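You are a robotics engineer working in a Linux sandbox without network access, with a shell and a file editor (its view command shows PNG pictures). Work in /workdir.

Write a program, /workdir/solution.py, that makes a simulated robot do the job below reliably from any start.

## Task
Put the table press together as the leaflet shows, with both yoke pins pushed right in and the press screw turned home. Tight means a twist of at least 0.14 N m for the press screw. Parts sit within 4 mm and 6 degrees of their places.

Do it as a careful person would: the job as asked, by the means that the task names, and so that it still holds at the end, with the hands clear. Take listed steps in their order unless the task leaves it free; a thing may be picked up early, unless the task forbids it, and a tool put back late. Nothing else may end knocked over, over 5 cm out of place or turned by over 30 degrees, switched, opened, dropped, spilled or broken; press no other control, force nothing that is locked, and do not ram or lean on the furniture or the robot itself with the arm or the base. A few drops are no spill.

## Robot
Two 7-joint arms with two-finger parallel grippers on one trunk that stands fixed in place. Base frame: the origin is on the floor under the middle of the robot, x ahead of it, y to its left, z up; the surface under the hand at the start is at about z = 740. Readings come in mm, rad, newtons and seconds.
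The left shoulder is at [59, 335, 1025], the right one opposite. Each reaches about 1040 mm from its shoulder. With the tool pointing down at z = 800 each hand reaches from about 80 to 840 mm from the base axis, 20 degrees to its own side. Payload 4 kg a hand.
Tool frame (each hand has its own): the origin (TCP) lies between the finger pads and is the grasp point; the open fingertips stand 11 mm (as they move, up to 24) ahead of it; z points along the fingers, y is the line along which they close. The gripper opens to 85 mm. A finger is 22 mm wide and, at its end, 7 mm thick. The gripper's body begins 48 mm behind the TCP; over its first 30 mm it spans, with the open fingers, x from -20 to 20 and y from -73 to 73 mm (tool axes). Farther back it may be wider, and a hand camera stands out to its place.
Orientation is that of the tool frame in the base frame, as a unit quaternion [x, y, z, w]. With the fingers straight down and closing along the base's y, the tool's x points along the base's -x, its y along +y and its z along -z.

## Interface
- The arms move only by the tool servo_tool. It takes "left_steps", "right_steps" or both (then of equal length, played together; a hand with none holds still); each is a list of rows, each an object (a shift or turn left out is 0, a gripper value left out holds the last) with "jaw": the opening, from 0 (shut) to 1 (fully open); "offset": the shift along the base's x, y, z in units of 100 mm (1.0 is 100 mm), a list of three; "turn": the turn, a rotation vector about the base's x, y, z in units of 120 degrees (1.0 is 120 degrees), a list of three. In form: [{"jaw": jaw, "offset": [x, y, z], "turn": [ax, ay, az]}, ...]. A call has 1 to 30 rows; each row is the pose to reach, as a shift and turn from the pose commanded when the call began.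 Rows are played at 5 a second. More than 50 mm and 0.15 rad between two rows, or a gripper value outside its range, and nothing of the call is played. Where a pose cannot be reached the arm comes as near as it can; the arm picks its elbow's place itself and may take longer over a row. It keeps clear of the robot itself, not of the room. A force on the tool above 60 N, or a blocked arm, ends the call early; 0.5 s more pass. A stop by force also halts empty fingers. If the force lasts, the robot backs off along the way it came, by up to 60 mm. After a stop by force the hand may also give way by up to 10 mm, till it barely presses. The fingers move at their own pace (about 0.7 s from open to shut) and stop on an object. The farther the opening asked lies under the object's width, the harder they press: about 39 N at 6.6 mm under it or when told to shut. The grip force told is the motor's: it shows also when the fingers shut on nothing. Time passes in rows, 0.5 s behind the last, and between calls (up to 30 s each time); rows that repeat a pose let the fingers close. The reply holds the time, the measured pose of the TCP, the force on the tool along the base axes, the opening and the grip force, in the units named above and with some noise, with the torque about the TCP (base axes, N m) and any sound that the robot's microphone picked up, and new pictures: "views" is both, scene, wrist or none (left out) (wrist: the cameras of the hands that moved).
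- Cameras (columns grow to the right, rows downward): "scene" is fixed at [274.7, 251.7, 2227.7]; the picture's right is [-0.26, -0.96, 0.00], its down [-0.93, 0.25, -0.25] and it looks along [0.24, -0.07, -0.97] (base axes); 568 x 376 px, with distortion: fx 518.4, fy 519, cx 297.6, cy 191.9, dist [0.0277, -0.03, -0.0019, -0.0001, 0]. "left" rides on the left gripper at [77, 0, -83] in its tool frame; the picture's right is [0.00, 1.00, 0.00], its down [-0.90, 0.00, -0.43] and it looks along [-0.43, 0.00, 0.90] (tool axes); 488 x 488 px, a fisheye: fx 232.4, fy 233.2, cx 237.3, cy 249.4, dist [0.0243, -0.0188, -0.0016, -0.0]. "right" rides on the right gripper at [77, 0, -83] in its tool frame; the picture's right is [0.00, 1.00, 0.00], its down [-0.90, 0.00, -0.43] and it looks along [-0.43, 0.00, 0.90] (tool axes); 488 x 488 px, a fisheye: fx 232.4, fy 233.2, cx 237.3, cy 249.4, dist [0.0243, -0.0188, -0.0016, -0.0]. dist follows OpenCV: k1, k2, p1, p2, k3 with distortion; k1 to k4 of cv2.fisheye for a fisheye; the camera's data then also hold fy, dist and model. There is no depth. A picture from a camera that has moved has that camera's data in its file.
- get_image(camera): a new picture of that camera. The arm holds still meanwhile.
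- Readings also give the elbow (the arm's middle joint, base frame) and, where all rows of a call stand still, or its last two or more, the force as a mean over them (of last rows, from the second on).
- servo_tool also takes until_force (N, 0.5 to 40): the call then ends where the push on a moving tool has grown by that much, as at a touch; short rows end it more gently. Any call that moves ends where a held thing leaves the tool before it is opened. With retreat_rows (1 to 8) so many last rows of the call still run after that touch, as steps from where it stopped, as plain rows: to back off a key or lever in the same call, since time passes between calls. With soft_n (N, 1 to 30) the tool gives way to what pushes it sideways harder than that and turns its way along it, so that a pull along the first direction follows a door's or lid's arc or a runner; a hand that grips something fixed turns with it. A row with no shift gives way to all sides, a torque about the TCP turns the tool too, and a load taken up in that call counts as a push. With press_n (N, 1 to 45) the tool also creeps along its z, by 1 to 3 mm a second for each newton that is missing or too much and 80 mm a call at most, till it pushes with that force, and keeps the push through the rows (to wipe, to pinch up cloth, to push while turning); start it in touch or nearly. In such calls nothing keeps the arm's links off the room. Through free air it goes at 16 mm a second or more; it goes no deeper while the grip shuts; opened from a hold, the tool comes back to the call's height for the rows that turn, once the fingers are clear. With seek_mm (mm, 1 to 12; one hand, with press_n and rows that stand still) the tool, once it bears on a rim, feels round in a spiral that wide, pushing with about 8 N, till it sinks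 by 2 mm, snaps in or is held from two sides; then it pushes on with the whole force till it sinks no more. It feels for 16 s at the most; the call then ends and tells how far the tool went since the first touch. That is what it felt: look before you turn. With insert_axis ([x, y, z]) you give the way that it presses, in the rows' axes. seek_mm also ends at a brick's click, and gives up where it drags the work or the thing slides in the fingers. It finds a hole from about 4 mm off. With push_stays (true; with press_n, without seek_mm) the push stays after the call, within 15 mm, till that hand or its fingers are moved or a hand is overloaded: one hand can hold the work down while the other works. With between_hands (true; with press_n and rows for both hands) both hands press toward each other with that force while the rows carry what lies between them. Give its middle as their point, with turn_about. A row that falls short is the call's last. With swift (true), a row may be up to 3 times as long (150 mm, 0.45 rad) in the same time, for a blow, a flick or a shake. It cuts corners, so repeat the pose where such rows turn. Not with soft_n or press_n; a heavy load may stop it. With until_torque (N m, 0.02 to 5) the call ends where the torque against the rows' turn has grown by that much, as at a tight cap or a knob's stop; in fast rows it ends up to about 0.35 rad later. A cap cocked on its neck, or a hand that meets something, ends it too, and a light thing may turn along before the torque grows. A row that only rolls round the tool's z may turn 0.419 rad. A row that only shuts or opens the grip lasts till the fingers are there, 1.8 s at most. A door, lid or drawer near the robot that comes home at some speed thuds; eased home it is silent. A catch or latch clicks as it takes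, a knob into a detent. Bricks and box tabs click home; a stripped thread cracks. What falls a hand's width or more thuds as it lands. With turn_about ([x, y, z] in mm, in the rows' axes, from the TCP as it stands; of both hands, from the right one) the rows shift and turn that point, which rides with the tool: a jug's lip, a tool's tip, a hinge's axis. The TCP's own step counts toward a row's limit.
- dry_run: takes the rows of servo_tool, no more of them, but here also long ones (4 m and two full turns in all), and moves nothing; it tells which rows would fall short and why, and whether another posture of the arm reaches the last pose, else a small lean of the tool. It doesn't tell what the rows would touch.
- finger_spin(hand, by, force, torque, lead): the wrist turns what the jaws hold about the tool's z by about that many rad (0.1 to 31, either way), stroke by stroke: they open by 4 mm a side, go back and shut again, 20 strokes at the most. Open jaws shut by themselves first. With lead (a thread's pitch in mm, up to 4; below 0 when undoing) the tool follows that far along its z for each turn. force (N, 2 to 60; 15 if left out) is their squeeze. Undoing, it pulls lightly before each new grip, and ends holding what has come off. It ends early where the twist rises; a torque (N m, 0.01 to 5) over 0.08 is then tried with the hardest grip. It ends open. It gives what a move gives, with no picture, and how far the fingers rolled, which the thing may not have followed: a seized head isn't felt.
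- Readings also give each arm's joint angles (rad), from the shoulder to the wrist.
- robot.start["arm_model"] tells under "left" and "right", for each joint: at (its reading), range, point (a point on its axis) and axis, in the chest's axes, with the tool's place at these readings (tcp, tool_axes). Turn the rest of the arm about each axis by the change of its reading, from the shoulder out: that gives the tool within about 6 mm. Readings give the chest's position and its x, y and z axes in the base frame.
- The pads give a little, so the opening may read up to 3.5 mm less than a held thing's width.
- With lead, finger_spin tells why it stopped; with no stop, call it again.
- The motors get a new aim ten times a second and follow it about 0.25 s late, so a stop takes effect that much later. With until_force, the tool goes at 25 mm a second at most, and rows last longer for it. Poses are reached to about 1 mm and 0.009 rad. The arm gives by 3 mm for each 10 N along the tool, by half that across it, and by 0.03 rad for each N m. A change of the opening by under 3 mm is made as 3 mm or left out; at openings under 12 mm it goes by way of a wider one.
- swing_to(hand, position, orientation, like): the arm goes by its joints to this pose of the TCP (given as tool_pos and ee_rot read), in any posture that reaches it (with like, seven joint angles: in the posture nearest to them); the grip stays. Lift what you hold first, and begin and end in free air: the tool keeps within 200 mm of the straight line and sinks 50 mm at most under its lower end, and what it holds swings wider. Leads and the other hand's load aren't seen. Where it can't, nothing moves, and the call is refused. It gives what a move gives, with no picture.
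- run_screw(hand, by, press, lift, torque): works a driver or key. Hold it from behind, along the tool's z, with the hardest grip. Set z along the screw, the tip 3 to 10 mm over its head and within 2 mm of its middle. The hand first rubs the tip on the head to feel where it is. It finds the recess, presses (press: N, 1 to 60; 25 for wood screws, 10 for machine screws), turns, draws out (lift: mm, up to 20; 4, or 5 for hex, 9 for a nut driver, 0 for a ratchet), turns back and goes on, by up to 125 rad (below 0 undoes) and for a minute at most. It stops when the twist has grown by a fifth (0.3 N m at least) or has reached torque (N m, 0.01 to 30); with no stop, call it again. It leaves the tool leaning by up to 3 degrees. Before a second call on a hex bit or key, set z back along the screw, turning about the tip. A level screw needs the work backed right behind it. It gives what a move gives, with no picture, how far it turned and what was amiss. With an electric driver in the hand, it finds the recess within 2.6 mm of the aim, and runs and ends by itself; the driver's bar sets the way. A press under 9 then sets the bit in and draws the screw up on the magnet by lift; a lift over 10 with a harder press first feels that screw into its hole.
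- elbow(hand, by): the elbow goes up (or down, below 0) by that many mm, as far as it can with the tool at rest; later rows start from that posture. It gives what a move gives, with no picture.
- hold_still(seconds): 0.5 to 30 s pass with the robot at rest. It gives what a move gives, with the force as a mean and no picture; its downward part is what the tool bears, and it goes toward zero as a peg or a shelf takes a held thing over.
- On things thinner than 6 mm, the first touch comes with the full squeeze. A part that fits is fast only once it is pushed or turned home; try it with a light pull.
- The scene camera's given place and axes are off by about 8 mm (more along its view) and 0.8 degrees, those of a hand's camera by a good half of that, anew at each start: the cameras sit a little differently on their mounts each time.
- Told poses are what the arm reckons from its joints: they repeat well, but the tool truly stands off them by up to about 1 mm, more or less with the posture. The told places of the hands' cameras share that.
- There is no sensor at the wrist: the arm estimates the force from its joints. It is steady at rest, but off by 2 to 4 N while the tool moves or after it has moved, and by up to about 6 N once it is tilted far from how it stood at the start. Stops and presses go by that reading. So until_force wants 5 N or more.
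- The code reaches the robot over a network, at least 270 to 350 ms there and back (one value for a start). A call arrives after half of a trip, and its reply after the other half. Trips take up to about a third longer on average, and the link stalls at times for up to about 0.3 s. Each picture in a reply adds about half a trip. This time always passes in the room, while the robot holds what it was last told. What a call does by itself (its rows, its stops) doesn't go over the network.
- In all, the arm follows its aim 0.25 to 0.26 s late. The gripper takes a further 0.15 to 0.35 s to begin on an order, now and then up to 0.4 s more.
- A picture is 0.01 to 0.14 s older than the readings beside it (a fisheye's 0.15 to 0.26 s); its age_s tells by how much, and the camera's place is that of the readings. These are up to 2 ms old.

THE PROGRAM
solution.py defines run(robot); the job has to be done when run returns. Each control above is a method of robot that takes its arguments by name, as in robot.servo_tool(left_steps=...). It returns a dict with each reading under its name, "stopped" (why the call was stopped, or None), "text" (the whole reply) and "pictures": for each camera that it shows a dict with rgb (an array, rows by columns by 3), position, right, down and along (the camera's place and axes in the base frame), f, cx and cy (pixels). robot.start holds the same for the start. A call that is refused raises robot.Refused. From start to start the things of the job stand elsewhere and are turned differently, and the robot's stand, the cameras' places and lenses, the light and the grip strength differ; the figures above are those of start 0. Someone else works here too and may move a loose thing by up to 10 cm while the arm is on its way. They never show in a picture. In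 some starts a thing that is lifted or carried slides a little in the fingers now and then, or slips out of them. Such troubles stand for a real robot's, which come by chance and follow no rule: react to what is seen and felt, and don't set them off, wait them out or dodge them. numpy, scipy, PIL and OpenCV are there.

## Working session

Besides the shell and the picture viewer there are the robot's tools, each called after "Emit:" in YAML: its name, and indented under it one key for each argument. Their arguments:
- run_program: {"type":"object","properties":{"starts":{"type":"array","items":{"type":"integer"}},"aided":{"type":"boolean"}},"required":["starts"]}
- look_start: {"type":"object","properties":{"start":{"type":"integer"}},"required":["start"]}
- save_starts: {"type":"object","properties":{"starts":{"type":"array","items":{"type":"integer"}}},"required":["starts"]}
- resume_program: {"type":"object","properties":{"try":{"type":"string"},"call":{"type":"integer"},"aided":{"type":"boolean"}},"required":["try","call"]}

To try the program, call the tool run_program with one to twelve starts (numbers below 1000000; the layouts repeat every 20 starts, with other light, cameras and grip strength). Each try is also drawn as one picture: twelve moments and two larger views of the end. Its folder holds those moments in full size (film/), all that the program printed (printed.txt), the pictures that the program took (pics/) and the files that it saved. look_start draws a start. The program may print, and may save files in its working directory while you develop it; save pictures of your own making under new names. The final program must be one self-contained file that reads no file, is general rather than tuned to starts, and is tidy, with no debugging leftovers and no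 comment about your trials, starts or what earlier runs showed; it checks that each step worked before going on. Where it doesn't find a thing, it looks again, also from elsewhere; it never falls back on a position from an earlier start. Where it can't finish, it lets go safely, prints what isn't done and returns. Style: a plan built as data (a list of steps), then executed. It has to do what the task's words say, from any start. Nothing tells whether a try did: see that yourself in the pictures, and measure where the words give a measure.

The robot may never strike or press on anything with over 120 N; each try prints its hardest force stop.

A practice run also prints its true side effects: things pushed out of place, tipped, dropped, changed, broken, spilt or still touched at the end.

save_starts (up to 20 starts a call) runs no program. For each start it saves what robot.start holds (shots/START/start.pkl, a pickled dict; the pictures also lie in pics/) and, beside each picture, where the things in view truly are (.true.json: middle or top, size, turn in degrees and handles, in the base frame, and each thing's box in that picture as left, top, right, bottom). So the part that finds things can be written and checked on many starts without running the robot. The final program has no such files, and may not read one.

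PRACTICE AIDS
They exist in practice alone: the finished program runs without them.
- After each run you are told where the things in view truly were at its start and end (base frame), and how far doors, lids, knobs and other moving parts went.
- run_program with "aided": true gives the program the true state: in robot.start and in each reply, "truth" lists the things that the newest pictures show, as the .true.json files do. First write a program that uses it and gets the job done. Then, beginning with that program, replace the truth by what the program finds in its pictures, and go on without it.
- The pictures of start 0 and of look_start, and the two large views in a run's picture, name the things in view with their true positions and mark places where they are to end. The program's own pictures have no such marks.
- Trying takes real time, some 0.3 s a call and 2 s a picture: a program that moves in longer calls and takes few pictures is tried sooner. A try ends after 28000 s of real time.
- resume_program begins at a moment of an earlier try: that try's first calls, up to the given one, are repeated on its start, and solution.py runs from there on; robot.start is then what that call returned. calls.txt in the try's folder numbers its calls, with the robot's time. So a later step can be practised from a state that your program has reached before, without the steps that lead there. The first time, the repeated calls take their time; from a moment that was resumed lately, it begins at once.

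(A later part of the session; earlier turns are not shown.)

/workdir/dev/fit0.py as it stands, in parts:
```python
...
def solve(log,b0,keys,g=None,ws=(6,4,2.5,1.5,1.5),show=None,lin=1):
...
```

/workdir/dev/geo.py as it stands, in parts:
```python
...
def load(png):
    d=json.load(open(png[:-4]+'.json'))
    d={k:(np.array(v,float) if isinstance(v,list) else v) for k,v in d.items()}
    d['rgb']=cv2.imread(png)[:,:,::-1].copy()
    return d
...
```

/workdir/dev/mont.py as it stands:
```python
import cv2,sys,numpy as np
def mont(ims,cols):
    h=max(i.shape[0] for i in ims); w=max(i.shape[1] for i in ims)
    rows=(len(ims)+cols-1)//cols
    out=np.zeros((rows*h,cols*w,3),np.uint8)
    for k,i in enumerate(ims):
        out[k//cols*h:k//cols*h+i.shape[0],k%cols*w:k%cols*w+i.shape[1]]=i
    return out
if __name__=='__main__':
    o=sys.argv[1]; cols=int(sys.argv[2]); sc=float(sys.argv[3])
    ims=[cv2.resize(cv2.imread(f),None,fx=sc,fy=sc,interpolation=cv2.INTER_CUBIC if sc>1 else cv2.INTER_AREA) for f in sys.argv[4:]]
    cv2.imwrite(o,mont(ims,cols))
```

View /workdir/v/a.png

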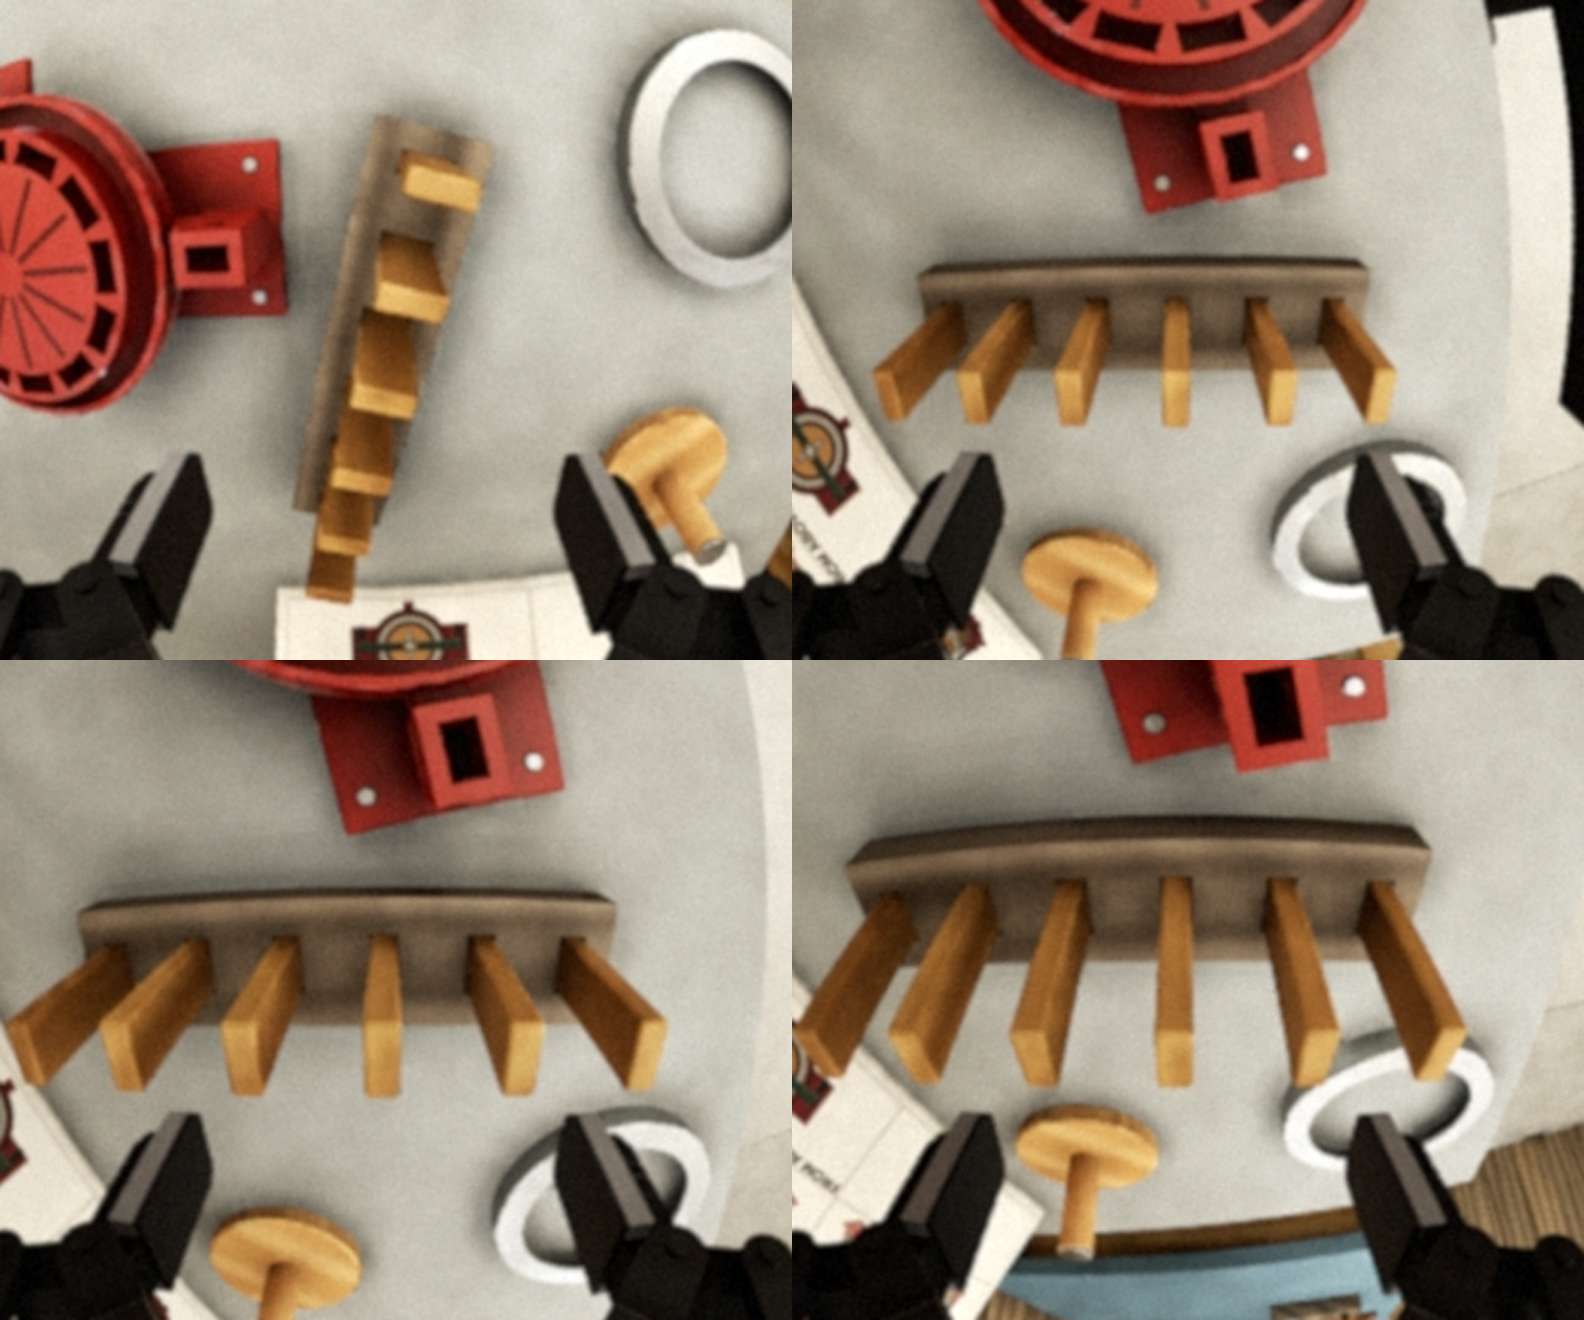

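View /workdir/v/b.png

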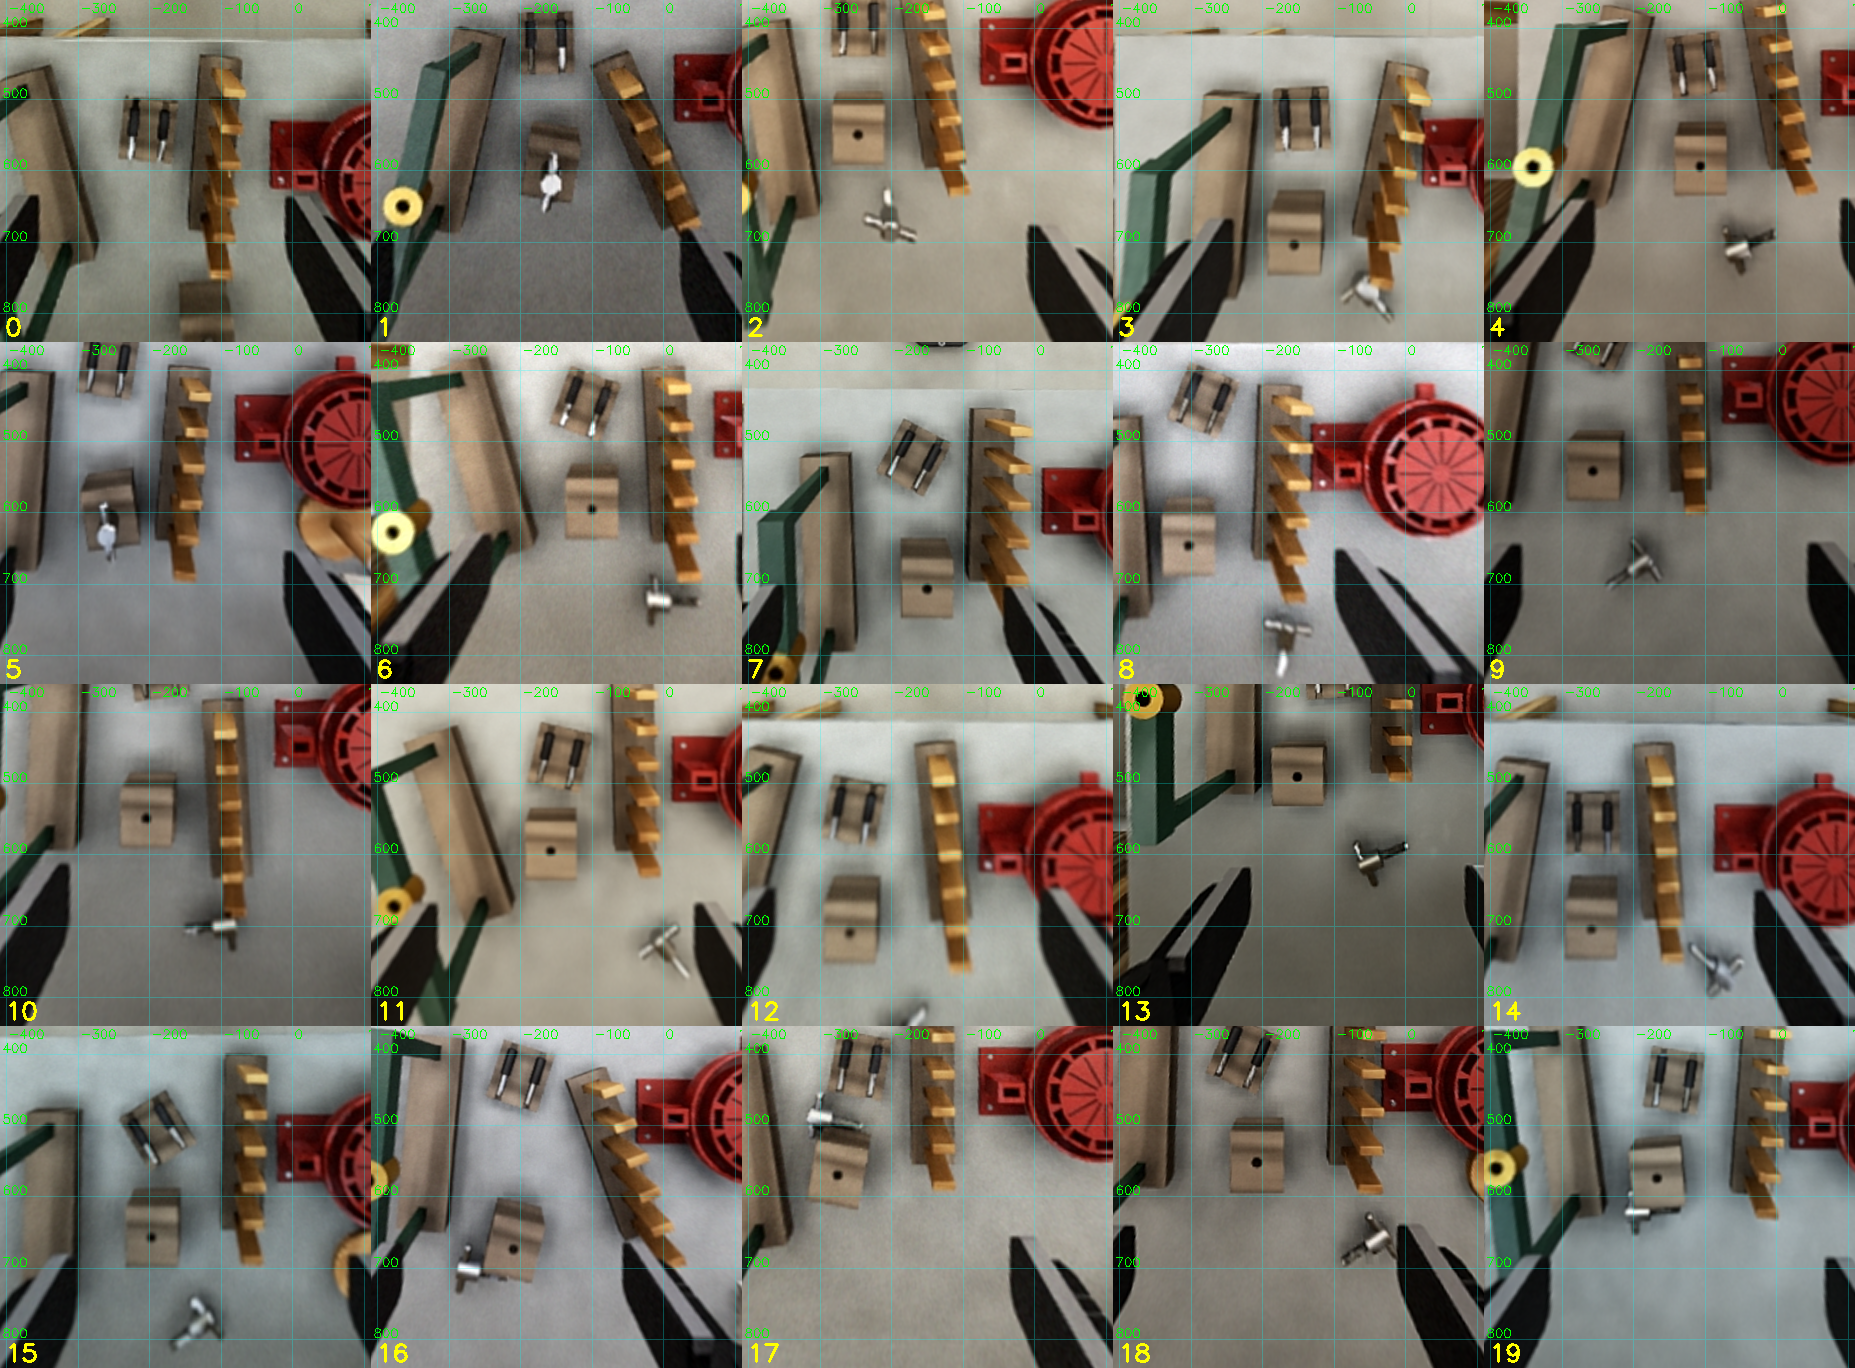

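```bash
mkdir -p /workdir/src; cd /workdir; cat > src/10_geometry.py <<'E'
"""Puts the table press together: staves, hoop, plate, yoke, pins and screw.

Lengths are in mm and angles in degrees unless a name says otherwise.
A pose is a 4 x 4 matrix in the robot's base frame.
"""
import itertools
from dataclasses import dataclass, field

import cv2
import numpy as np
from scipy.ndimage import map_coordinates
from scipy.optimize import least_squares, linear_sum_assignment
from scipy.spatial.transform import Rotation


class Failed(Exception):
    """A step did not work."""


# ---------------------------------------------------------------- geometry

X, Y, Z = np.eye(3)


def unit(v):
    v = np.asarray(v, float)
    return v / (np.linalg.norm(v, axis=-1, keepdims=True) + 1e-12)


def length(v):
    return float(np.linalg.norm(v))


def wrap(angle, period=360.0):
    return (angle + period / 2) % period - period / 2


def rotation(rotvec):
    return cv2.Rodrigues(np.asarray(rotvec, float))[0]


def rotvec(matrix):
    return Rotation.from_matrix(matrix).as_rotvec()


def pose(position=(0, 0, 0), axes=None):
    result = np.eye(4)
    result[:3, 3] = position
    if axes is not None:
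        result[:3, :3] = axes
    return result


def shift(x=0.0, y=0.0, z=0.0):
    return pose((x, y, z))


def turn(axis, angle):
    return pose(axes=rotation(np.radians(angle) * np.asarray(axis, float)))


def flat(x, y, z, yaw=0.0):
    """An upright pose."""
    return shift(x, y, z) @ turn(Z, yaw)


def frame(position, x_hint, z_axis):
    """The pose with this z axis, and with its x axis as near the hint as can be."""
    z_axis = unit(z_axis)
    y_axis = unit(np.cross(z_axis, x_hint))
    return pose(position, np.column_stack([np.cross(y_axis, z_axis), y_axis, z_axis]))


def inverse(p):
    return pose(-p[:3, 3] @ p[:3, :3], p[:3, :3].T)


def apply(p, points):
    return np.asarray(points, float) @ p[:3, :3].T + p[:3, 3]


def nudged(p, step):
    """The pose shifted by step[:3] and turned by step[3:], both in its own axes."""
    return p @ pose(step[:3], rotation(np.radians(step[3:])))


def gap(a, b):
    """Distance and angle between two poses."""
    return length(a[:3, 3] - b[:3, 3]), np.degrees(length(rotvec(a[:3, :3].T @ b[:3, :3])))


def heading(v):
    return float(np.degrees(np.arctan2(v[1], v[0])))


def angle_between(a, b):
    return float(np.degrees(np.arccos(np.clip(unit(a) @ unit(b), -1, 1))))


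FINGERS_DOWN = turn(Y, 180)


def tool_pose(position, yaw=0.0, lean=(0.0, 0.0)):
    """Fingers down, camera looking toward yaw, then the fingertips leant toward lean (x, y)."""
    return shift(*position) @ turn(np.array([lean[1], -lean[0], 0.0]), 1) @ turn(Z, yaw) @ FINGERS_DOWN


def yaw_and_lean(p):
    """The inverse of tool_pose."""
    lean = unit(p[:2, 2]) * angle_between(p[:3, 2], -Z)
    upright = turn(np.array([lean[1], -lean[0], 0.0]), -1) @ p
    return heading(-upright[:3, 0]), lean
E
cat > src/20_chain.py <<'E'


# ---------------------------------------------------------------- the arms

WRIST_BEHIND_TCP = 309.5
EASY_REACH = (300.0, 712.0)


class Chain:
    """One arm's kinematics, to foresee which moves it can make."""

    def __init__(self, start, name):
        model = start["arm_model"][name]
        chest = pose(start["chest position"], np.array(start["chest axes"]).T)
        self.zero = np.array(model["at"])
        self.low, self.high = np.array(model["range"]).T
        self.points = apply(chest, model["point"])
        self.axes = unit(np.array(model["axis"]) @ chest[:3, :3].T)
        self.tool = chest @ frame(model["tcp"], model["tool_axes"][0], model["tool_axes"][2])
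        self.shoulder = np.array([*self.points[0][:2], self.points[1][2]])

    def forward(self, joints):
        """The tool's pose, and each joint's point and axis."""
        axes, origin = np.eye(3), np.zeros(3)
        points, directions = np.empty((7, 3)), np.empty((7, 3))
        for i in range(7):
            points[i] = axes @ self.points[i] + origin
            directions[i] = axes @ self.axes[i]
            axes = axes @ rotation(self.axes[i] * (joints[i] - self.zero[i]))
            origin = points[i] - axes @ self.points[i]
        return pose(origin, axes) @ self.tool, points, directions

    def follow(self, joints, poses):
        """The joint angles along a row of near poses; None if the arm cannot follow."""
        joints, track = np.array(joints, float), []
        for goal in poses:
            for _ in range(8):
                tool, points, axes = self.forward(joints)
                error = np.r_[(goal[:3, 3] - tool[:3, 3]) / 300, rotvec(goal[:3, :3] @ tool[:3, :3].T)]
                if length(error) < 0.004:
                    break
                jacobian = np.vstack([np.cross(axes, tool[:3, 3] - points).T / 300, axes.T])
                joints = joints + jacobian.T @ np.linalg.solve(jacobian @ jacobian.T + 1e-3 * np.eye(6), error)
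            else:
                return None
            track.append(joints)
        return np.array(track)

    def room(self, joints):
        """How far, in rad, the joints stay from their ends."""
        return float(np.minimum(joints - self.low, self.high - joints).min())

    def strain(self, tool):
        """By how many mm a pose lies outside the arm's easy reach."""
        wrist = tool[:3, 3] - WRIST_BEHIND_TCP * tool[:3, 2]
        distance = length(wrist - self.shoulder)
        return max(0.0, distance - EASY_REACH[1], EASY_REACH[0] - distance)

    def swivel(self, joints):
        """The elbow's angle from straight up, about the line from shoulder to wrist."""
        points = self.forward(joints)[1]
        line = unit(points[5] - self.shoulder)
        up = unit(Z - line * line[2])
        elbow = points[3] - self.shoulder
        return float(np.degrees(np.arctan2(np.cross(up, elbow) @ line, up @ elbow)))
E
cat src/10_geometry.py src/20_chain.py > dev/t_core.py; python3 - <<'E'
import sys; sys.path.insert(0,'dev')
from t_core import *
import pickle,time
np.set_printoptions(suppress=True,precision=2,linewidth=200)
S=pickle.load(open('shots/2/start.pkl','rb'))
K=Chain(S,'right'); L=[e for e in pickle.load(open('runs/004_start2/log.pkl','rb')) if e['hand']=='right']
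q=L[0]['q']; t=time.time()
for a,b in zip(L,L[1:]):
    rv=rotvec(b['R']@a['R'].T)
    P=[pose(a['p']+(b['p']-a['p'])*f,rotation(rv*f)@a['R']) for f in np.linspace(0,1,12)[1:]]
    q1=K.follow(a['q'],P)[-1]; q=K.follow(q,P)[-1]
    print(b['q'],q1-b['q'],round(K.swivel(b['q'])),round(K.swivel(q1)),round(K.swivel(q)))
print(time.time()-t)
T=tool_pose([1,2,3],70,(20,-10)); print(yaw_and_lean(T),T)
E
```

```text
[ 0.31  0.95 -0.94  1.26  0.58  1.35  1.94] [-0. -0. -0.  0.  0.  0. -0.] 44 44 44
[ 0.51  0.7  -0.77  1.72  0.9   0.96  1.45] [-0.    0.   -0.01 -0.    0.    0.    0.  ] 29 29 29
[ 0.47  0.8  -0.73  1.37  0.54  1.17  1.1 ] [ 0.01 -0.    0.01 -0.   -0.01 -0.    0.01] 31 31 31
[ 0.57  0.79 -0.52  1.28  0.4   1.17  0.46] [-0.    0.   -0.01  0.    0.01  0.   -0.  ] 23 24 23
[ 0.61  0.56 -0.43  1.75  0.57  0.65  0.22] [-0.01 -0.   -0.01  0.   -0.   -0.    0.  ] 15 15 15
[ 0.71  0.77 -0.34  1.09  0.24  1.32  0.54] [-0.08  0.03 -0.18 -0.    0.13  0.02 -0.08] 16 24 24
[ 0.71  0.76 -0.15  1.25  0.11  1.15 -0.09] [-0. -0. -0.  0.  0. -0. -0.] 8 8 16
[ 0.77  0.73  0.04  1.3  -0.03  1.12 -0.73] [-0.  0.  0. -0. -0.  0. -0.] 0 0 8
[ 1.    0.59  0.17  1.59  0.15  0.81 -0.97] [-0. -0. -0.  0. -0.  0.  0.] -4 -4 2
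[ 0.19  0.84 -0.67  1.35  0.06  1.05  0.83] [ 0. -0.  0. -0. -0.  0.  0.] 30 30 39
[ 0.37  0.8  -0.86  1.47  0.63  1.17  1.81] [-0.    0.   -0.01 -0.    0.01  0.01 -0.  ] 36 36 45
0.10732579231262207
(70.0, array([ 20., -10.])) [[-0.35 -0.87  0.34  1.  ]
 [-0.94  0.31 -0.17  2.  ]
 [ 0.04 -0.38 -0.92  3.  ]
 [ 0.    0.    0.    1.  ]]
```

```bash
cd /workdir; cat > src/30_vision.py <<'E'


# ---------------------------------------------------------------- pictures

def fingertip(opening):
    """How far the fingertips stand ahead of the TCP."""
    return 24.5 - 57.0 * (1 - np.sqrt(1 - ((opening / 2 - 5) / 57.0) ** 2))


def finger_boxes(opening):
    """The gripper as boxes (low corner, high corner) in the tool frame."""
    half, tip = opening / 2, fingertip(opening)
    side = [((-11, half, tip - 38), (11, half + 7.5, tip)),
            ((-9, half, tip - 38), (9, half + 14, tip - 14)),
            ((-19, half + 1, -85), (19, half + 34, tip - 37)),
            ((-19, half - 12, -85), (19, 63 + opening / 8, tip - 50))]
    mirrored = [((lo[0], -hi[1], lo[2]), (hi[0], -lo[1], hi[2])) for lo, hi in side]
    return np.array(side + mirrored + [((-20, -44, -150), (20, 44, -46))], float)


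def rays_hit_boxes(eye, points, boxes):
    """For each point, whether a box stands between it and the eye."""
    way = (points - eye)[:, None, :]
    way = np.where(np.abs(way) < 1e-9, 1e-9, way)
    a, b = (boxes[:, 0] - eye) / way, (boxes[:, 1] - eye) / way
    enter, leave = np.minimum(a, b).max(-1), np.maximum(a, b).min(-1)
    return ((enter < leave) & (enter < 1) & (leave > 0)).any(-1)


class View:
    """A picture of a hand camera, with the pose of the tool that carried it."""

    def __init__(self, picture, tool, opening, mount):
        self.rgb = np.asarray(picture["rgb"], np.float32)
        self.tool, self.opening, self.mount = tool, opening, mount
        self.told = inverse(tool) @ frame(picture["position"], picture["right"], picture["along"])
        self.focal = np.array([picture["f"], picture.get("fy", picture["f"])])
        self.centre = np.array([picture["cx"], picture["cy"]])
        self.bend = np.asarray(picture["dist"], float)
        self.middle = (np.array(self.rgb.shape[1::-1]) - 1) / 2

    def camera(self, offset=None):
        """The camera's pose, with its mount's offset (mm and degrees) put right."""
        return self.tool @ nudged(self.told, self.mount.offset if offset is None else offset)

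    @property
    def eye(self):
        return self.camera()[:3, 3]

    def pixels(self, local):
        """Where points given in the camera's own axes appear."""
        radius = np.hypot(local[..., 0], local[..., 1]) + 1e-9
        angle = np.arctan2(radius, local[..., 2])
        bent = angle * np.polyval([*self.bend[3::-1], 1.0], angle * angle)
        return local[..., :2] * (bent / radius)[..., None] * self.focal + self.centre

    def project(self, points):
        return self.pixels(apply(inverse(self.camera()), points))

    def shows(self, points, margin=1.5):
        """Which points lie in the picture and not behind the gripper."""
        points = np.asarray(points, float)
        row, to_tool = points.reshape(-1, 3), inverse(self.tool)
        boxes = finger_boxes(self.opening) + margin * np.array([[-1], [1]])
        hidden = rays_hit_boxes(apply(to_tool, self.eye), apply(to_tool, row), boxes)
        uv = self.project(row)
        inside = (np.abs(uv - self.middle) < self.middle - 4).all(-1)
        inside &= np.linalg.norm((uv - self.centre) / self.focal, axis=-1) < 1.07
        return (inside & ~hidden).reshape(points.shape[:-1])

    def colours(self, uv):
        """The white-balanced colours at these pixels."""
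        row = uv.reshape(-1, 2)
        planes = [map_coordinates(self.rgb[..., c], row.T[::-1], order=3, mode="nearest", prefilter=False)
                  for c in range(3)]
        return np.stack(planes, -1).reshape(*uv.shape[:-1], 3) * self.mount.balance

    def chart(self, grid):
        """The picture laid onto a grid of points, and where it really shows them."""
        uv = self.project(grid).astype(np.float32)
        coarse = self.shows(grid[::3, ::3], margin=3).astype(np.float32)
        seen = cv2.resize(coarse, grid.shape[1::-1]) > 0.99
        return cv2.remap(self.rgb, uv[..., 0], uv[..., 1], cv2.INTER_LINEAR) * self.mount.balance, seen


@dataclass
class Mount:
    """What is learnt about a hand camera during the job."""
    offset: np.ndarray = field(default_factory=lambda: np.zeros(6))
    balance: np.ndarray = field(default_factory=lambda: np.ones(3, np.float32))


def level_grid(xs, ys, z, step):
    """Points on a level plane; columns follow x and rows follow y."""
    x, y = np.meshgrid(np.arange(xs[0], xs[1], step), np.arange(ys[0], ys[1], step))
    return np.stack([x, y, np.full(x.shape, float(z))], -1)


def grid_around(centre, radius, z, step):
    return level_grid((centre[0] - radius, centre[0] + radius), (centre[1] - radius, centre[1] + radius), z, step)


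def stencil_axes(radius, step, yaw):
    """Along and across coordinates of a square stencil that is turned by yaw."""
    n = int(radius / step)
    y, x = np.mgrid[-n:n + 1, -n:n + 1] * step
    c, s = np.cos(np.radians(yaw)), np.sin(np.radians(yaw))
    return x * c + y * s, y * c - x * s


def contrast_stencil(inside, outside):
    """Mean of the inside less mean of the outside."""
    return (inside / inside.sum() - outside / outside.sum()).astype(np.float32)


def best_match(image, grid, stencils):
    """Score, point and key of the stencil that suits the image best."""
    best = (-np.inf, None, None)
    for key, stencil in stencils:
        scores = cv2.filter2D(image.astype(np.float32), -1, stencil, borderType=cv2.BORDER_CONSTANT)
        at = np.unravel_index(scores.argmax(), scores.shape)
        if scores[at] > best[0]:
            best = (float(scores[at]), grid[at], key)
    return best


def ramp(value, low, high):
    return np.clip((value - low) / (high - low), 0, 1)


def redness(rgb):
    r, g = rgb[..., 0], rgb[..., 1]
    return ramp((r - g) / (r + g + 12), 0.3, 0.42)


def bright_red(rgb):
    return rgb[..., 0] / 100


def oakness(rgb):
    r, g, b = rgb[..., 0], rgb[..., 1], rgb[..., 2]
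    return ramp((g - b) / (g + b + 14), 0.13, 0.24) * ramp((r - g) / (r + g + 12), 0.5, 0.38) * ramp(r - g, 0, 8)


def greenness(rgb):
    r, g = rgb[..., 0], rgb[..., 1]
    return ramp((g - r) / (g + r + 12), 0.02, 0.08)


# ---------------------------------------------------------------- fitting outlines to pictures
# An outline is an array with a row for each edge point: the point, the edge's direction,
# and the direction in which the part's own colour lies.

def straight_edge(a, b, inward, spacing=4.0, trim=2.0):
    a, b = np.asarray(a, float), np.asarray(b, float)
    span = length(b - a)
    count = max(1, int((span - 2 * trim) / spacing) + 1)
    along = np.linspace(trim, span - trim, count) if count > 1 else np.array([span / 2])
    direction = (b - a) / span
    return np.hstack([a + along[:, None] * direction, np.tile([*direction, *inward], (count, 1))])


def round_edge(radius, z, angles, inward=-1.0):
    c, s = np.cos(np.radians(angles)), np.sin(np.radians(angles))
    zero = np.zeros_like(c)
    return np.column_stack([radius * c, radius * s, zero + z, -s, c, zero, inward * c, inward * s, zero])


def rectangle_edges(half_x, half_y, z, inward=-1.0, spacing=4.0):
    return np.vstack([straight_edge((s * half_x, -half_y, z), (s * half_x, half_y, z), inward * s * X, spacing)
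                      for s in (1, -1)] +
                     [straight_edge((-half_x, s * half_y, z), (half_x, s * half_y, z), inward * s * Y, spacing)
                      for s in (1, -1)])


def moved(p, outline):
    return np.hstack([apply(p, outline[:, :3]), outline[:, 3:6] @ p[:3, :3].T, outline[:, 6:] @ p[:3, :3].T])


def box_outline(eye, low, high, spacing=4.0):
    """The edges of a box that stand against the background."""
    corners, edges = np.array([low, high], float), []
    facing = [[eye[k] < low[k], eye[k] > high[k]] for k in range(3)]
    for along in range(3):
        j, k = (along + 1) % 3, (along + 2) % 3
        for side_j, side_k in itertools.product((0, 1), repeat=2):
            if facing[j][side_j] != facing[k][side_k]:
                a, inward = np.zeros(3), np.zeros(3)
                a[j], a[k] = corners[side_j, j], corners[side_k, k]
                inward[j], inward[k] = 1 - 2 * side_j, 1 - 2 * side_k
                b = a.copy()
                a[along], b[along] = corners[:, along]
                edges.append(straight_edge(a, b, inward, spacing))
    return np.vstack(edges)


def cylinder_outline(eye, radius, low, high, ends=(True, True), spacing=3.0):
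    """The edges of a cylinder about the z axis that stand against the background."""
    toward = heading(eye)
    half = np.degrees(np.arccos(min(1.0, radius / max(length(eye[:2]), 1e-6))))
    edges = [np.zeros((0, 9))]
    if half > 5:
        for side in (toward - half, toward + half):
            out = turn(Z, side)[:3, 0]
            edges.append(straight_edge(radius * out + low * Z, radius * out + high * Z, -out, spacing))
    angles = np.arange(0, 360, min(30.0, np.degrees(spacing / radius)))
    near = np.abs(wrap(angles - toward)) < half
    for wanted, z, sign in ((ends[0], low, -1), (ends[1], high, 1)):
        if wanted:
            rim = round_edge(radius, z, angles[~near if (eye[2] - z) * sign > 0 else near])
            rim[:, 8] = -sign
            edges.append(rim)
    return np.vstack(edges)


@dataclass
class Marks:
    """Where a picture shows the points of an outline."""
    points: np.ndarray
    uv: np.ndarray
    normals: np.ndarray
    expected: int

    def misses(self, view, to_camera):
        return ((view.pixels(apply(to_camera, self.points)) - self.uv) * self.normals).sum(-1)


def find_edges(view, part, outline, reach, tint, camera=None):
    """Looks up to reach pixels to both sides of each outline point for the real edge."""
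    outline = outline[view.shows(apply(part, outline[:, :3]))]
    to_camera = inverse(view.camera() if camera is None else camera) @ part
    uv, ahead, inside = (view.pixels(apply(to_camera, outline[:, :3] + 0.1 * step))
                         for step in (0.0, outline[:, 3:6], outline[:, 6:]))
    along = unit(ahead - uv)
    normals = along[:, ::-1] * [-1, 1]
    normals = normals * np.where(((inside - uv) * normals).sum(-1) < 0, -1, 1)[:, None]
    steps = np.arange(-reach - 2, reach + 2.01, 0.25)
    line = uv[:, None] + steps[:, None] * normals[:, None]
    profile = sum(view.colours(line + k * along[:, None]) for k in (-1, 0, 1)) / 3
    light = (profile.clip(0) / 255) ** 1.6
    slope = np.linalg.norm(light[:, 11:-5] - light[:, 5:-11], axis=-1)
    steps = steps[8:-8]
    score = slope * np.exp(-0.5 * (steps / (1.2 * reach)) ** 2)
    usable = np.linalg.norm(profile[:, 11:-5] - profile[:, 5:-11], axis=-1) > 5
    if tint is not None:
        own = tint(profile)
        change = own[:, 16:] - own[:, :-16]
        score, usable = score * np.clip(change, 0, 0.7), usable & (change > 0.08)
    usable[:, 1:-1] &= (slope[:, 1:-1] >= slope[:, :-2]) & (slope[:, 1:-1] >= slope[:, 2:])
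    usable[:, [0, -1]] = False
    found = usable.any(-1)
    rows = np.flatnonzero(found)
    peak = np.where(usable, score, -1).argmax(-1)[found]
    a, b, c = (slope[rows, peak + k] for k in (-1, 0, 1))
    offset = steps[peak] + 0.25 * (a - c) / (2 * (a - 2 * b + c) - 1e-12)
    return Marks(outline[found, :3], uv[found] + offset[:, None] * normals[found], normals[found], len(outline))


def robust_solve(misses, spread, start, scale):
    """Gauss-Newton on pixel misses that heeds outliers little, with a prior of this spread about zero."""
    value, spread = np.array(start, float), np.asarray(spread, float)
    free = np.flatnonzero(spread > 0)
    for _ in range(5):
        now = misses(value)
        slopes = np.column_stack([(misses(value + 0.01 * np.eye(len(value))[k]) - now) / 0.01 for k in free])
        weighted = slopes.T / (1 + (now / scale) ** 2)
        prior = 1 / spread[free] ** 2
        value[free] -= np.linalg.solve(weighted @ slopes + np.diag(prior), weighted @ now + prior * value[free])
    return value


@dataclass
class Fit:
    pose: np.ndarray
    share: float        # of the outline's points in view, those that were found in their place
    count: int          # how many these are


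def fit_outline(views, model, guess, spread, tint=None, reaches=(4, 2.5, 1.5), carried=False):
    """Fits a part's pose to pictures. model(eye) gives its outline as seen from a point in its own frame.

    spread tells how far the guess may be off along and about the part's axes.
    A carried part's pose is given and returned in the frame of the tool that took the pictures.
    """
    step = np.zeros(6)
    holders = [view.tool if carried else np.eye(4) for view in views]
    cameras = [inverse(view.camera()) @ holder for view, holder in zip(views, holders)]
    for reach in reaches:
        parts = [holder @ nudged(guess, step) for holder in holders]
        marks = [find_edges(view, part, model(apply(inverse(part), view.eye)), reach, tint)
                 for view, part in zip(views, parts)]

        def misses(trial):
            part = nudged(guess, trial)
            return np.concatenate([m.misses(v, c @ part) for m, v, c in zip(marks, views, cameras)])

        step = robust_solve(misses, spread, step, reach / 3.5)
    count = int((np.abs(misses(step)) < 0.8).sum())
    return Fit(nudged(guess, step), count / max(1, sum(m.expected for m in marks)), count)
E
cat > src/40_hand.py <<'E'


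# ---------------------------------------------------------------- a hand

FULL_OPENING = 85.0
CAMERA_IN_TOOL = np.array([77.0, 0.0, -83.0])
ROW_TURN = 8.0
MAX_ROWS = 30


def straight_path(start, goal, step):
    """Poses from start to goal, no more than a row apart."""
    distance, angle = gap(start, goal)
    count = max(1, int(np.ceil(max(distance / step, angle / ROW_TURN))))
    swing = rotvec(goal[:3, :3] @ start[:3, :3].T)
    return [pose(start[:3, 3] + (goal[:3, 3] - start[:3, 3]) * share, rotation(swing * share) @ start[:3, :3])
            for share in np.arange(1, count + 1) / count]


def turning_path(start, goal, windings, step):
    """Like straight_path, but the yaw takes so many extra full turns on the way."""
    (yaw, lean), (goal_yaw, goal_lean) = yaw_and_lean(start), yaw_and_lean(goal)
    spin = wrap(goal_yaw - yaw) + 360 * windings
    tilt = length(goal_lean - lean)
    angle = np.hypot(spin, tilt) + abs(spin) * 0.1 * (max(length(lean), length(goal_lean)) > 15)
    count = max(1, int(np.ceil(max(gap(start, goal)[0] / step, angle / (ROW_TURN - 0.8)))))
    return [tool_pose(start[:3, 3] + (goal[:3, 3] - start[:3, 3]) * share, yaw + spin * share,
                      lean + (goal_lean - lean) * share) for share in np.arange(1, count + 1) / count]


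def raised(p, height):
    return shift(z=max(0.0, height - p[2, 3])) @ p


class Hand:
    """One arm with its gripper and camera."""

    def __init__(self, robot, name):
        self.robot, self.name = robot, name
        self.side = 1 if name == "left" else -1
        self.chain = Chain(robot.start, name)
        self.mount = Mount()
        self.read(robot.start)

    def read(self, reply):
        def reading(key):
            return np.array(reply[f"{self.name}_{key}"], float)
        self.pose = pose(reading("tool_pos"), Rotation.from_quat(reading("ee_rot")).as_matrix())
        self.force, self.moment = reading("ft_force"), reading("moment")
        self.opening, self.joints = float(reading("grip_width")), reading("joint angles")
        self.reply = reply
        return reply["stopped"]

    @property
    def at(self):
        return self.pose[:3, 3]

    def call(self, control, **arguments):
        return self.read(getattr(self.robot, control)(hand=self.name, **arguments))

    def play(self, poses, opening=None, **options):
        """Plays poses as rows. Returns why the arm stopped early, or None."""
        while poses:
            count = next((i for i, p in enumerate(poses[:MAX_ROWS]) if gap(self.pose, p)[1] > 170), MAX_ROWS)
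            rows = [{"offset": ((p[:3, 3] - self.at) / 100).tolist(),
                     "turn": (rotvec(p[:3, :3] @ self.pose[:3, :3].T) / np.radians(120)).tolist()}
                    for p in poses[:count]]
            if opening is not None:
                rows[0]["jaw"] = float(np.clip(opening / FULL_OPENING, 0, 1))
            stopped = self.read(self.robot.servo_tool(**{f"{self.name}_steps": rows}, **options))
            reached, poses = poses[:count][-1], poses[count:]
            if stopped:
                return stopped
            if poses:
                if gap(self.pose, reached)[0] > 15 or gap(self.pose, reached)[1] > 6:
                    return "fell short"
                poses = straight_path(self.pose, poses[0], 45) + poses[1:]
        return None

    def move(self, *goals, step=40.0, opening=None, rest=0, **options):
        """Goes straight through the goals, step mm a row."""
        path, last = [], self.pose
        for goal in goals:
            path += straight_path(last, goal, step)
            last = goal
        return self.play(path + [last] * rest, opening, **options)

    def settle(self, goal, within=0.15):
        """Goes to a near pose and corrects what the arm falls short by."""
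        for _ in range(3):
            distance, angle = gap(self.pose, goal)
            if distance < within and angle < within / 2:
                break
            self.move(goal, step=20.0, rest=1)

    def set_opening(self, opening):
        self.play([self.pose] * 2, opening)
        self.play([self.pose])

    def route(self, goal, height, step=40.0, start=None):
        """A path up to this height, across and down to the goal, with its joint angles; None if there is none."""
        tool, joints = start or (self.pose, self.joints)
        top, over = raised(tool, height), raised(goal, height)
        up = straight_path(tool, top, step) if top[2, 3] > tool[2, 3] + 1 else []
        down = straight_path(over, goal, step) if over[2, 3] > goal[2, 3] + 1 else []
        spin = wrap(yaw_and_lean(goal)[0] - yaw_and_lean(tool)[0])
        options = []
        for windings in (0, -1, 1):
            if abs(joints[6] - self.side * 0.85 * np.radians(spin + 360 * windings)) > 4.2:
                continue
            path = up + turning_path(top, over, windings, step) + down
            track = self.chain.follow(joints, path)
            if track is not None and self.chain.room(track) > min(0.06, self.chain.room(joints) - 0.02):
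                options.append((min(self.chain.room(track[-1]), 0.3) - 0.001 * len(path), windings, path, track))
        return max(options)[2:] if options else None

    def posture(self, goal):
        """Joint angles for a pose, with the elbow up and a little outward; None if out of reach."""
        seed = np.array([-0.2, 0.5, -0.6, 1.5, 0.3, 1.2, 0.0])
        tool = self.chain.forward(seed)[0]
        tracks = [self.chain.follow(seed, turning_path(tool, goal, windings, 60.0)) for windings in (0, -1, 1)]
        ends = [track[-1] for track in tracks if track is not None]
        joints = min(ends, key=lambda end: abs(end[6]), default=None)
        if joints is None:
            return None
        for _ in range(40):
            error = self.side * self.chain.swivel(joints) + 12 + 9 * joints[6]
            if abs(error) < 3:
                break
            tool, points, axes = self.chain.forward(joints)
            idle = np.linalg.svd(np.vstack([np.cross(axes, tool[:3, 3] - points).T / 300, axes.T]))[2][-1]
            trials = [joints + sign * 0.08 * idle for sign in (1, -1)]
            trial = min(trials, key=lambda q: abs(self.side * self.chain.swivel(q) + 12 + 9 * q[6]))
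            track = self.chain.follow(trial, [goal])
            if track is None:
                break
            joints = track[-1]
        return joints if self.chain.room(joints) > 0.05 else None

    def swing(self, goal):
        """Goes to a pose high in free air, into the usual posture."""
        joints = self.posture(goal)
        if joints is None:
            raise Failed(f"the {self.name} arm cannot reach {goal[:3, 3].round()}")
        self.call("swing_to", position=goal[:3, 3].tolist(), like=joints.tolist(),
                  orientation=Rotation.from_matrix(goal[:3, :3]).as_quat().tolist())

    def travel(self, goal, height, opening=None, step=40.0):
        """Goes to a pose by way of a safe height."""
        for attempt in range(3):
            found = self.route(goal, height, step)
            if found is None or attempt == 2:
                self.move(raised(self.pose, height), step=step)
                self.swing(raised(goal, height + 50) if self.posture(raised(goal, height + 50)) is not None
                           else raised(goal, height))
                stopped = self.move(raised(goal, height), goal, step=step, opening=opening)
            else:
                stopped = self.play(found[0], opening)
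            distance, angle = gap(self.pose, goal)
            if distance < 5 and angle < 3:
                return
            if stopped and "force" in str(stopped):
                break
        raise Failed(f"the {self.name} hand did not get to {goal[:3, 3].round()}")

    def look(self):
        """A picture of this hand's camera, taken at rest."""
        self.read(self.robot.get_image(camera=self.name))
        return View(self.reply["pictures"][self.name], self.pose, self.opening, self.mount)

    def outward(self, point):
        """The level direction from the shoulder to a point."""
        return unit((np.asarray(point) - self.chain.shoulder)[:2])

    def viewpoint(self, target, yaw, distance, lean=(0.0, 0.0), off_axis=15.0):
        """A pose from which the camera sees the target, leaning outward as far as the reach needs."""
        sight = turn(Y, -off_axis)[:3, 2]
        for extra in range(0, 70, 4):
            tool = tool_pose((0, 0, 0), yaw, np.asarray(lean) + extra * self.outward(target))
            tool = shift(*(target - apply(tool, CAMERA_IN_TOOL + distance * sight))) @ tool
            if self.chain.strain(tool) == 0:
                break
        return tool
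E
cat > src/50_base.py <<'E'


# ---------------------------------------------------------------- the press base

TABLE = 740.0
FLOOR_TOP = TABLE + 66.6        # the slotted floor of the press
SOCKET_TOP = TABLE + 61.6
SOCKET_Y = 116.0
SOCKET_HALF = (12.6, 16.6)
SLOT_RADIUS = 64.0
WORK_AREA = ((220.0, 960.0), (-560.0, 800.0))


def floor_outline():
    """Slots, grooves and socket mouths. The base's frame lies on its floor, x away from the spout."""
    slot = [straight_edge((69.9, -13.4, 0), (69.9, 13.4, 0), X, trim=2.5),
            round_edge(57.8, 0, np.linspace(-10, 10, 5)), round_edge(74.3, 0, np.linspace(-10, 10, 3))]
    for s in (1, -1):
        slot += [straight_edge((58, s * 13.4, 0), (69.9, s * 13.4, 0), s * Y, 3.0, 2.5),
                 straight_edge((12, s * 2.05, 0), (54, s * 2.05, 0), s * Y, 10.0, 5.0)]
    mouth = rectangle_edges(6.6, 10.6, SOCKET_TOP - FLOOR_TOP, inward=1.0, spacing=3.0)
    return np.vstack([moved(turn(Z, 30 * k), np.vstack(slot)) for k in range(12)] +
                     [moved(shift(y=s * SOCKET_Y), mouth) for s in (1, -1)])


FLOOR_OUTLINE = floor_outline()


def slot_pose(base, number):
    """The middle of a slot's mouth, with y pointing outward."""
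    return base @ turn(Z, 30 * number - 90) @ shift(y=SLOT_RADIUS)


def spot_base(views):
    """The rough middle of the round red floor."""
    grid = level_grid(*WORK_AREA, FLOOR_TOP, 3.0)
    along, across = stencil_axes(130, 3.0, 0)
    radius = np.hypot(along, across)
    disc = [(0, contrast_stencil(radius < 78, (radius > 105) & (radius < 130) & (np.abs(across) < 90)))]
    charts = [view.chart(grid) for view in views]
    score, point, _ = max((best_match(redness(rgb) * seen, grid, disc) for rgb, seen in charts), key=lambda m: m[0])
    return point if score > 0.4 else None


def match_floor(view, near):
    """The base's pose in one picture, by the pattern of its slots."""
    grid = grid_around(near, 125, FLOOR_TOP, 1.0)
    rgb, seen = view.chart(grid)
    stencils = []
    for yaw in range(-14, 16, 2):
        along, across = stencil_axes(75, 1.0, yaw)
        radius, angle = np.hypot(along, across), np.radians(wrap(np.degrees(np.arctan2(across, along)), 30))
        slots = (radius > 58) & (radius * np.cos(angle) < 70) & (radius * np.abs(np.sin(angle)) < 13.4)
        stencils.append((yaw, contrast_stencil((radius > 50) & (radius < 74) & ~slots, slots)))
    _, point, yaw = best_match(np.clip(rgb[..., 0] - rgb[..., 1], 0, None) * seen, grid, stencils)
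    return fit_outline([view], lambda eye: FLOOR_OUTLINE, flat(*point, yaw), (9, 9, 9, 2, 2, 3), bright_red,
                       reaches=(5, 3, 2, 1.5))


def calibrate(views, near):
    """Finds the offset of a camera's mount and the base's pose from pictures taken from several sides."""
    fits = [(view, match_floor(view, near)) for view in views]
    fits = [(view, fit) for view, fit in fits if fit.share > 0.6 and fit.count > 150]
    if len(fits) < 3:
        return None
    marks = [(view, find_edges(view, fit.pose, FLOOR_OUTLINE, 1.5, bright_red)) for view, fit in fits]
    guess = flat(*np.mean([fit.pose[:2, 3] for _, fit in fits], 0), FLOOR_TOP, heading(fits[0][1].pose[:3, 0]))

    def base_of(values):
        return nudged(guess, np.array([values[6], values[7], 0, 0, 0, values[8]]))

    def misses(values):
        return np.concatenate([m.misses(view, inverse(view.camera(values[:6])) @ base_of(values))
                               for view, m in marks] + [0.1 * values[:3], values[3:6]])

    best = least_squares(misses, np.zeros(9), loss="soft_l1", f_scale=0.4)
    if np.median(np.abs(best.fun)) > 0.6:
        return None
    views[0].mount.offset = best.x[:6]
    return base_of(best.x)


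def balance_white(views, base):
    """Sets a camera's white balance by the grey table around the base."""
    grid = grid_around(base[:3, 3] + 100 * X, 200, TABLE, 4.0)
    views[0].mount.balance = np.ones(3, np.float32)
    colours = np.vstack([rgb[seen] for rgb, seen in (view.chart(grid) for view in views)])
    colours = colours[(np.ptp(colours, axis=1) < 0.3 * colours.max(1)) & (colours.max(1) < 250) & (colours.min(1) > 40)]
    if len(colours) > 100:
        grey = np.median(colours / colours.mean(1, keepdims=True), 0)
        views[0].mount.balance = (1 / grey).astype(np.float32)
E
cat > dev/build.sh <<'E'
#!/bin/bash
# build.sh [dev main]
cd /workdir; cat src/[0-9]*.py > dev/core.py
if [ -n "$1" ]; then cat src/[0-9]*.py dev/devtools.py "$1" > solution.py; else cat src/[0-9]*.py > solution.py; fi
python3 -m py_compile solution.py
E
chmod +x dev/build.sh; touch dev/devtools.py; dev/build.sh
cat > dev/off.py <<'E'
import sys; sys.path.insert(0,'/workdir/dev')
from core import *
import core, pickle, time
from mont import mont
np.set_printoptions(suppress=True,precision=2,linewidth=200)
def save(f,im): cv2.imwrite(f,np.ascontiguousarray(np.clip(im,0,255).astype(np.uint8)[:,:,::-1]))
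def oldlog(f,M=None):
    M=M or {'left':Mount(),'right':Mount()}; out=[]
    for e in pickle.load(open(f,'rb')):
        v=View(e['pic'],pose(e['p'],e['R']),e['w'],M[e['hand']]); v.name=e['name']; v.hand=e['hand']; out.append(v)
    return out,M
def draw(view,items,k=3,box=None,g=.8):
    "items: list of (pose, model or outline)"
    im=cv2.resize(255*(view.rgb/255)**g,None,fx=k,fy=k,interpolation=cv2.INTER_CUBIC).clip(0,255).astype(np.uint8); allp=[]
    for i,(p,m) in enumerate(items):
        o=m(apply(inverse(p),view.eye)) if callable(m) else m
        P=apply(p,o[:,:3]); uv=view.project(P); ok=view.shows(P); allp.append(uv)
        for q,s in zip(uv,ok): cv2.circle(im,tuple(int(round(16*((a+.5)*k-.5))) for a in q),20,[(0,255,0),(0,255,255),(255,255,0)][i%3] if s else (255,0,255),-1,cv2.LINE_AA,4)
    if box:
        c=np.vstack(allp); c=((c.min(0)+c.max(0))/2*k).astype(int); h=box*k//2; im=np.pad(im,((h,h),(h,h),(0,0))); c=np.clip(c,0,488*k-1); im=im[c[1]:c[1]+2*h,c[0]:c[0]+2*h]
    return im
E
python3 - <<'E'
import sys; sys.path.insert(0,'dev')
from off import *
for s in (2,17):
    V,M=oldlog(f'runs/004_start{s}/log.pkl')
    for h in M:
        vs=[v for v in V if v.hand==h]; t=time.time(); near=spot_base(vs[:1]); 
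        for sub in ([0,2,4,8],range(12)):
            M[h].offset=np.zeros(6); b=calibrate([vs[i] for i in sub],near); print(s,h,near,b[:3,3],heading(b[:3,0]),M[h].offset,time.time()-t)
        balance_white(vs,b); print(M[h].balance,[round(match_floor(v,near).share,2) for v in vs])
    pickle.dump({h:(M[h].offset,M[h].balance) for h in M},open(f'dev/mount{s}.pkl','wb'))
v=V[13]; im=v.rgb.copy(); G=grid_around([440,70],300,800,1.); ok=v.shows(G); uv=v.project(G[~ok]).astype(int).clip(0,487); im[uv[:,1],uv[:,0],2]=255; save('v/a.png',np.hstack([cv2.resize(im,None,fx=1.5,fy=1.5),cv2.resize(draw(v,[(b,FLOOR_OUTLINE)],3,244),None,fx=1,fy=1)]))
E
```

```text
2 left [427.   64.  806.6] [440.24  69.73 806.6 ] 0.05521435688808397 [ 2.14 -2.81  0.85 -0.12  0.05 -0.1 ] 0.6757857799530029
2 left [427.   64.  806.6] [440.23  69.93 806.6 ] 0.07320329721643304 [ 2.13 -2.97  0.84 -0.16  0.07 -0.11] 2.5821690559387207
[0.94 0.98 1.09] [0.98, 1.0, 0.91, 0.98, 0.98, 0.99, 0.99, 0.98, 0.98, 0.98, 0.98, 0.97]
2 right [430.   64.  806.6] [440.74  70.47 806.6 ] -0.08036390143731034 [-1.61 -4.88 -1.58 -0.59 -0.2   0.3 ] 0.6561222076416016
2 right [430.   64.  806.6] [440.66  70.51 806.6 ] 0.13009134065958555 [-1.93 -4.86 -1.53 -0.6  -0.13  0.1 ] 2.562505006790161
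[0.93 0.98 1.1 ] [0.98, 1.0, 0.93, 0.99, 0.99, 1.0, 0.98, 0.98, 0.98, 1.0, 1.0, 0.97]
17 left [424.   79.  806.6] [439.86  70.03 806.6 ] 0.2761454769279629 [-0.65  0.93 11.46  0.01  0.12 -0.64] 0.6901352405548096
17 left [424.   79.  806.6] [439.86  70.11 806.6 ] 0.3199228053828471 [-0.8   0.83 11.5   0.01  0.14 -0.7 ] 2.561051368713379
[0.97 1.01 1.03] [0.98, 1.0, 0.93, 0.99, 0.98, 0.99, 0.99, 0.98, 0.98, 0.98, 0.98, 0.99]
17 right [433.   76.  806.6] [439.01  70.53 806.6 ] 0.15231065531702845 [ 4.58 -3.55  0.18  0.25 -0.39 -0.55] 0.6453733444213867
17 right [433.   76.  806.6] [439.04  70.53 806.6 ] 0.2704457374191841 [ 4.53 -4.03  0.34  0.13 -0.38 -0.67] 2.5034451484680176
[0.97 0.99 1.04] [0.99, 0.99, 0.92, 0.98, 0.98, 1.0, 0.98, 0.98, 0.98, 1.0, 0.99, 0.98]
```

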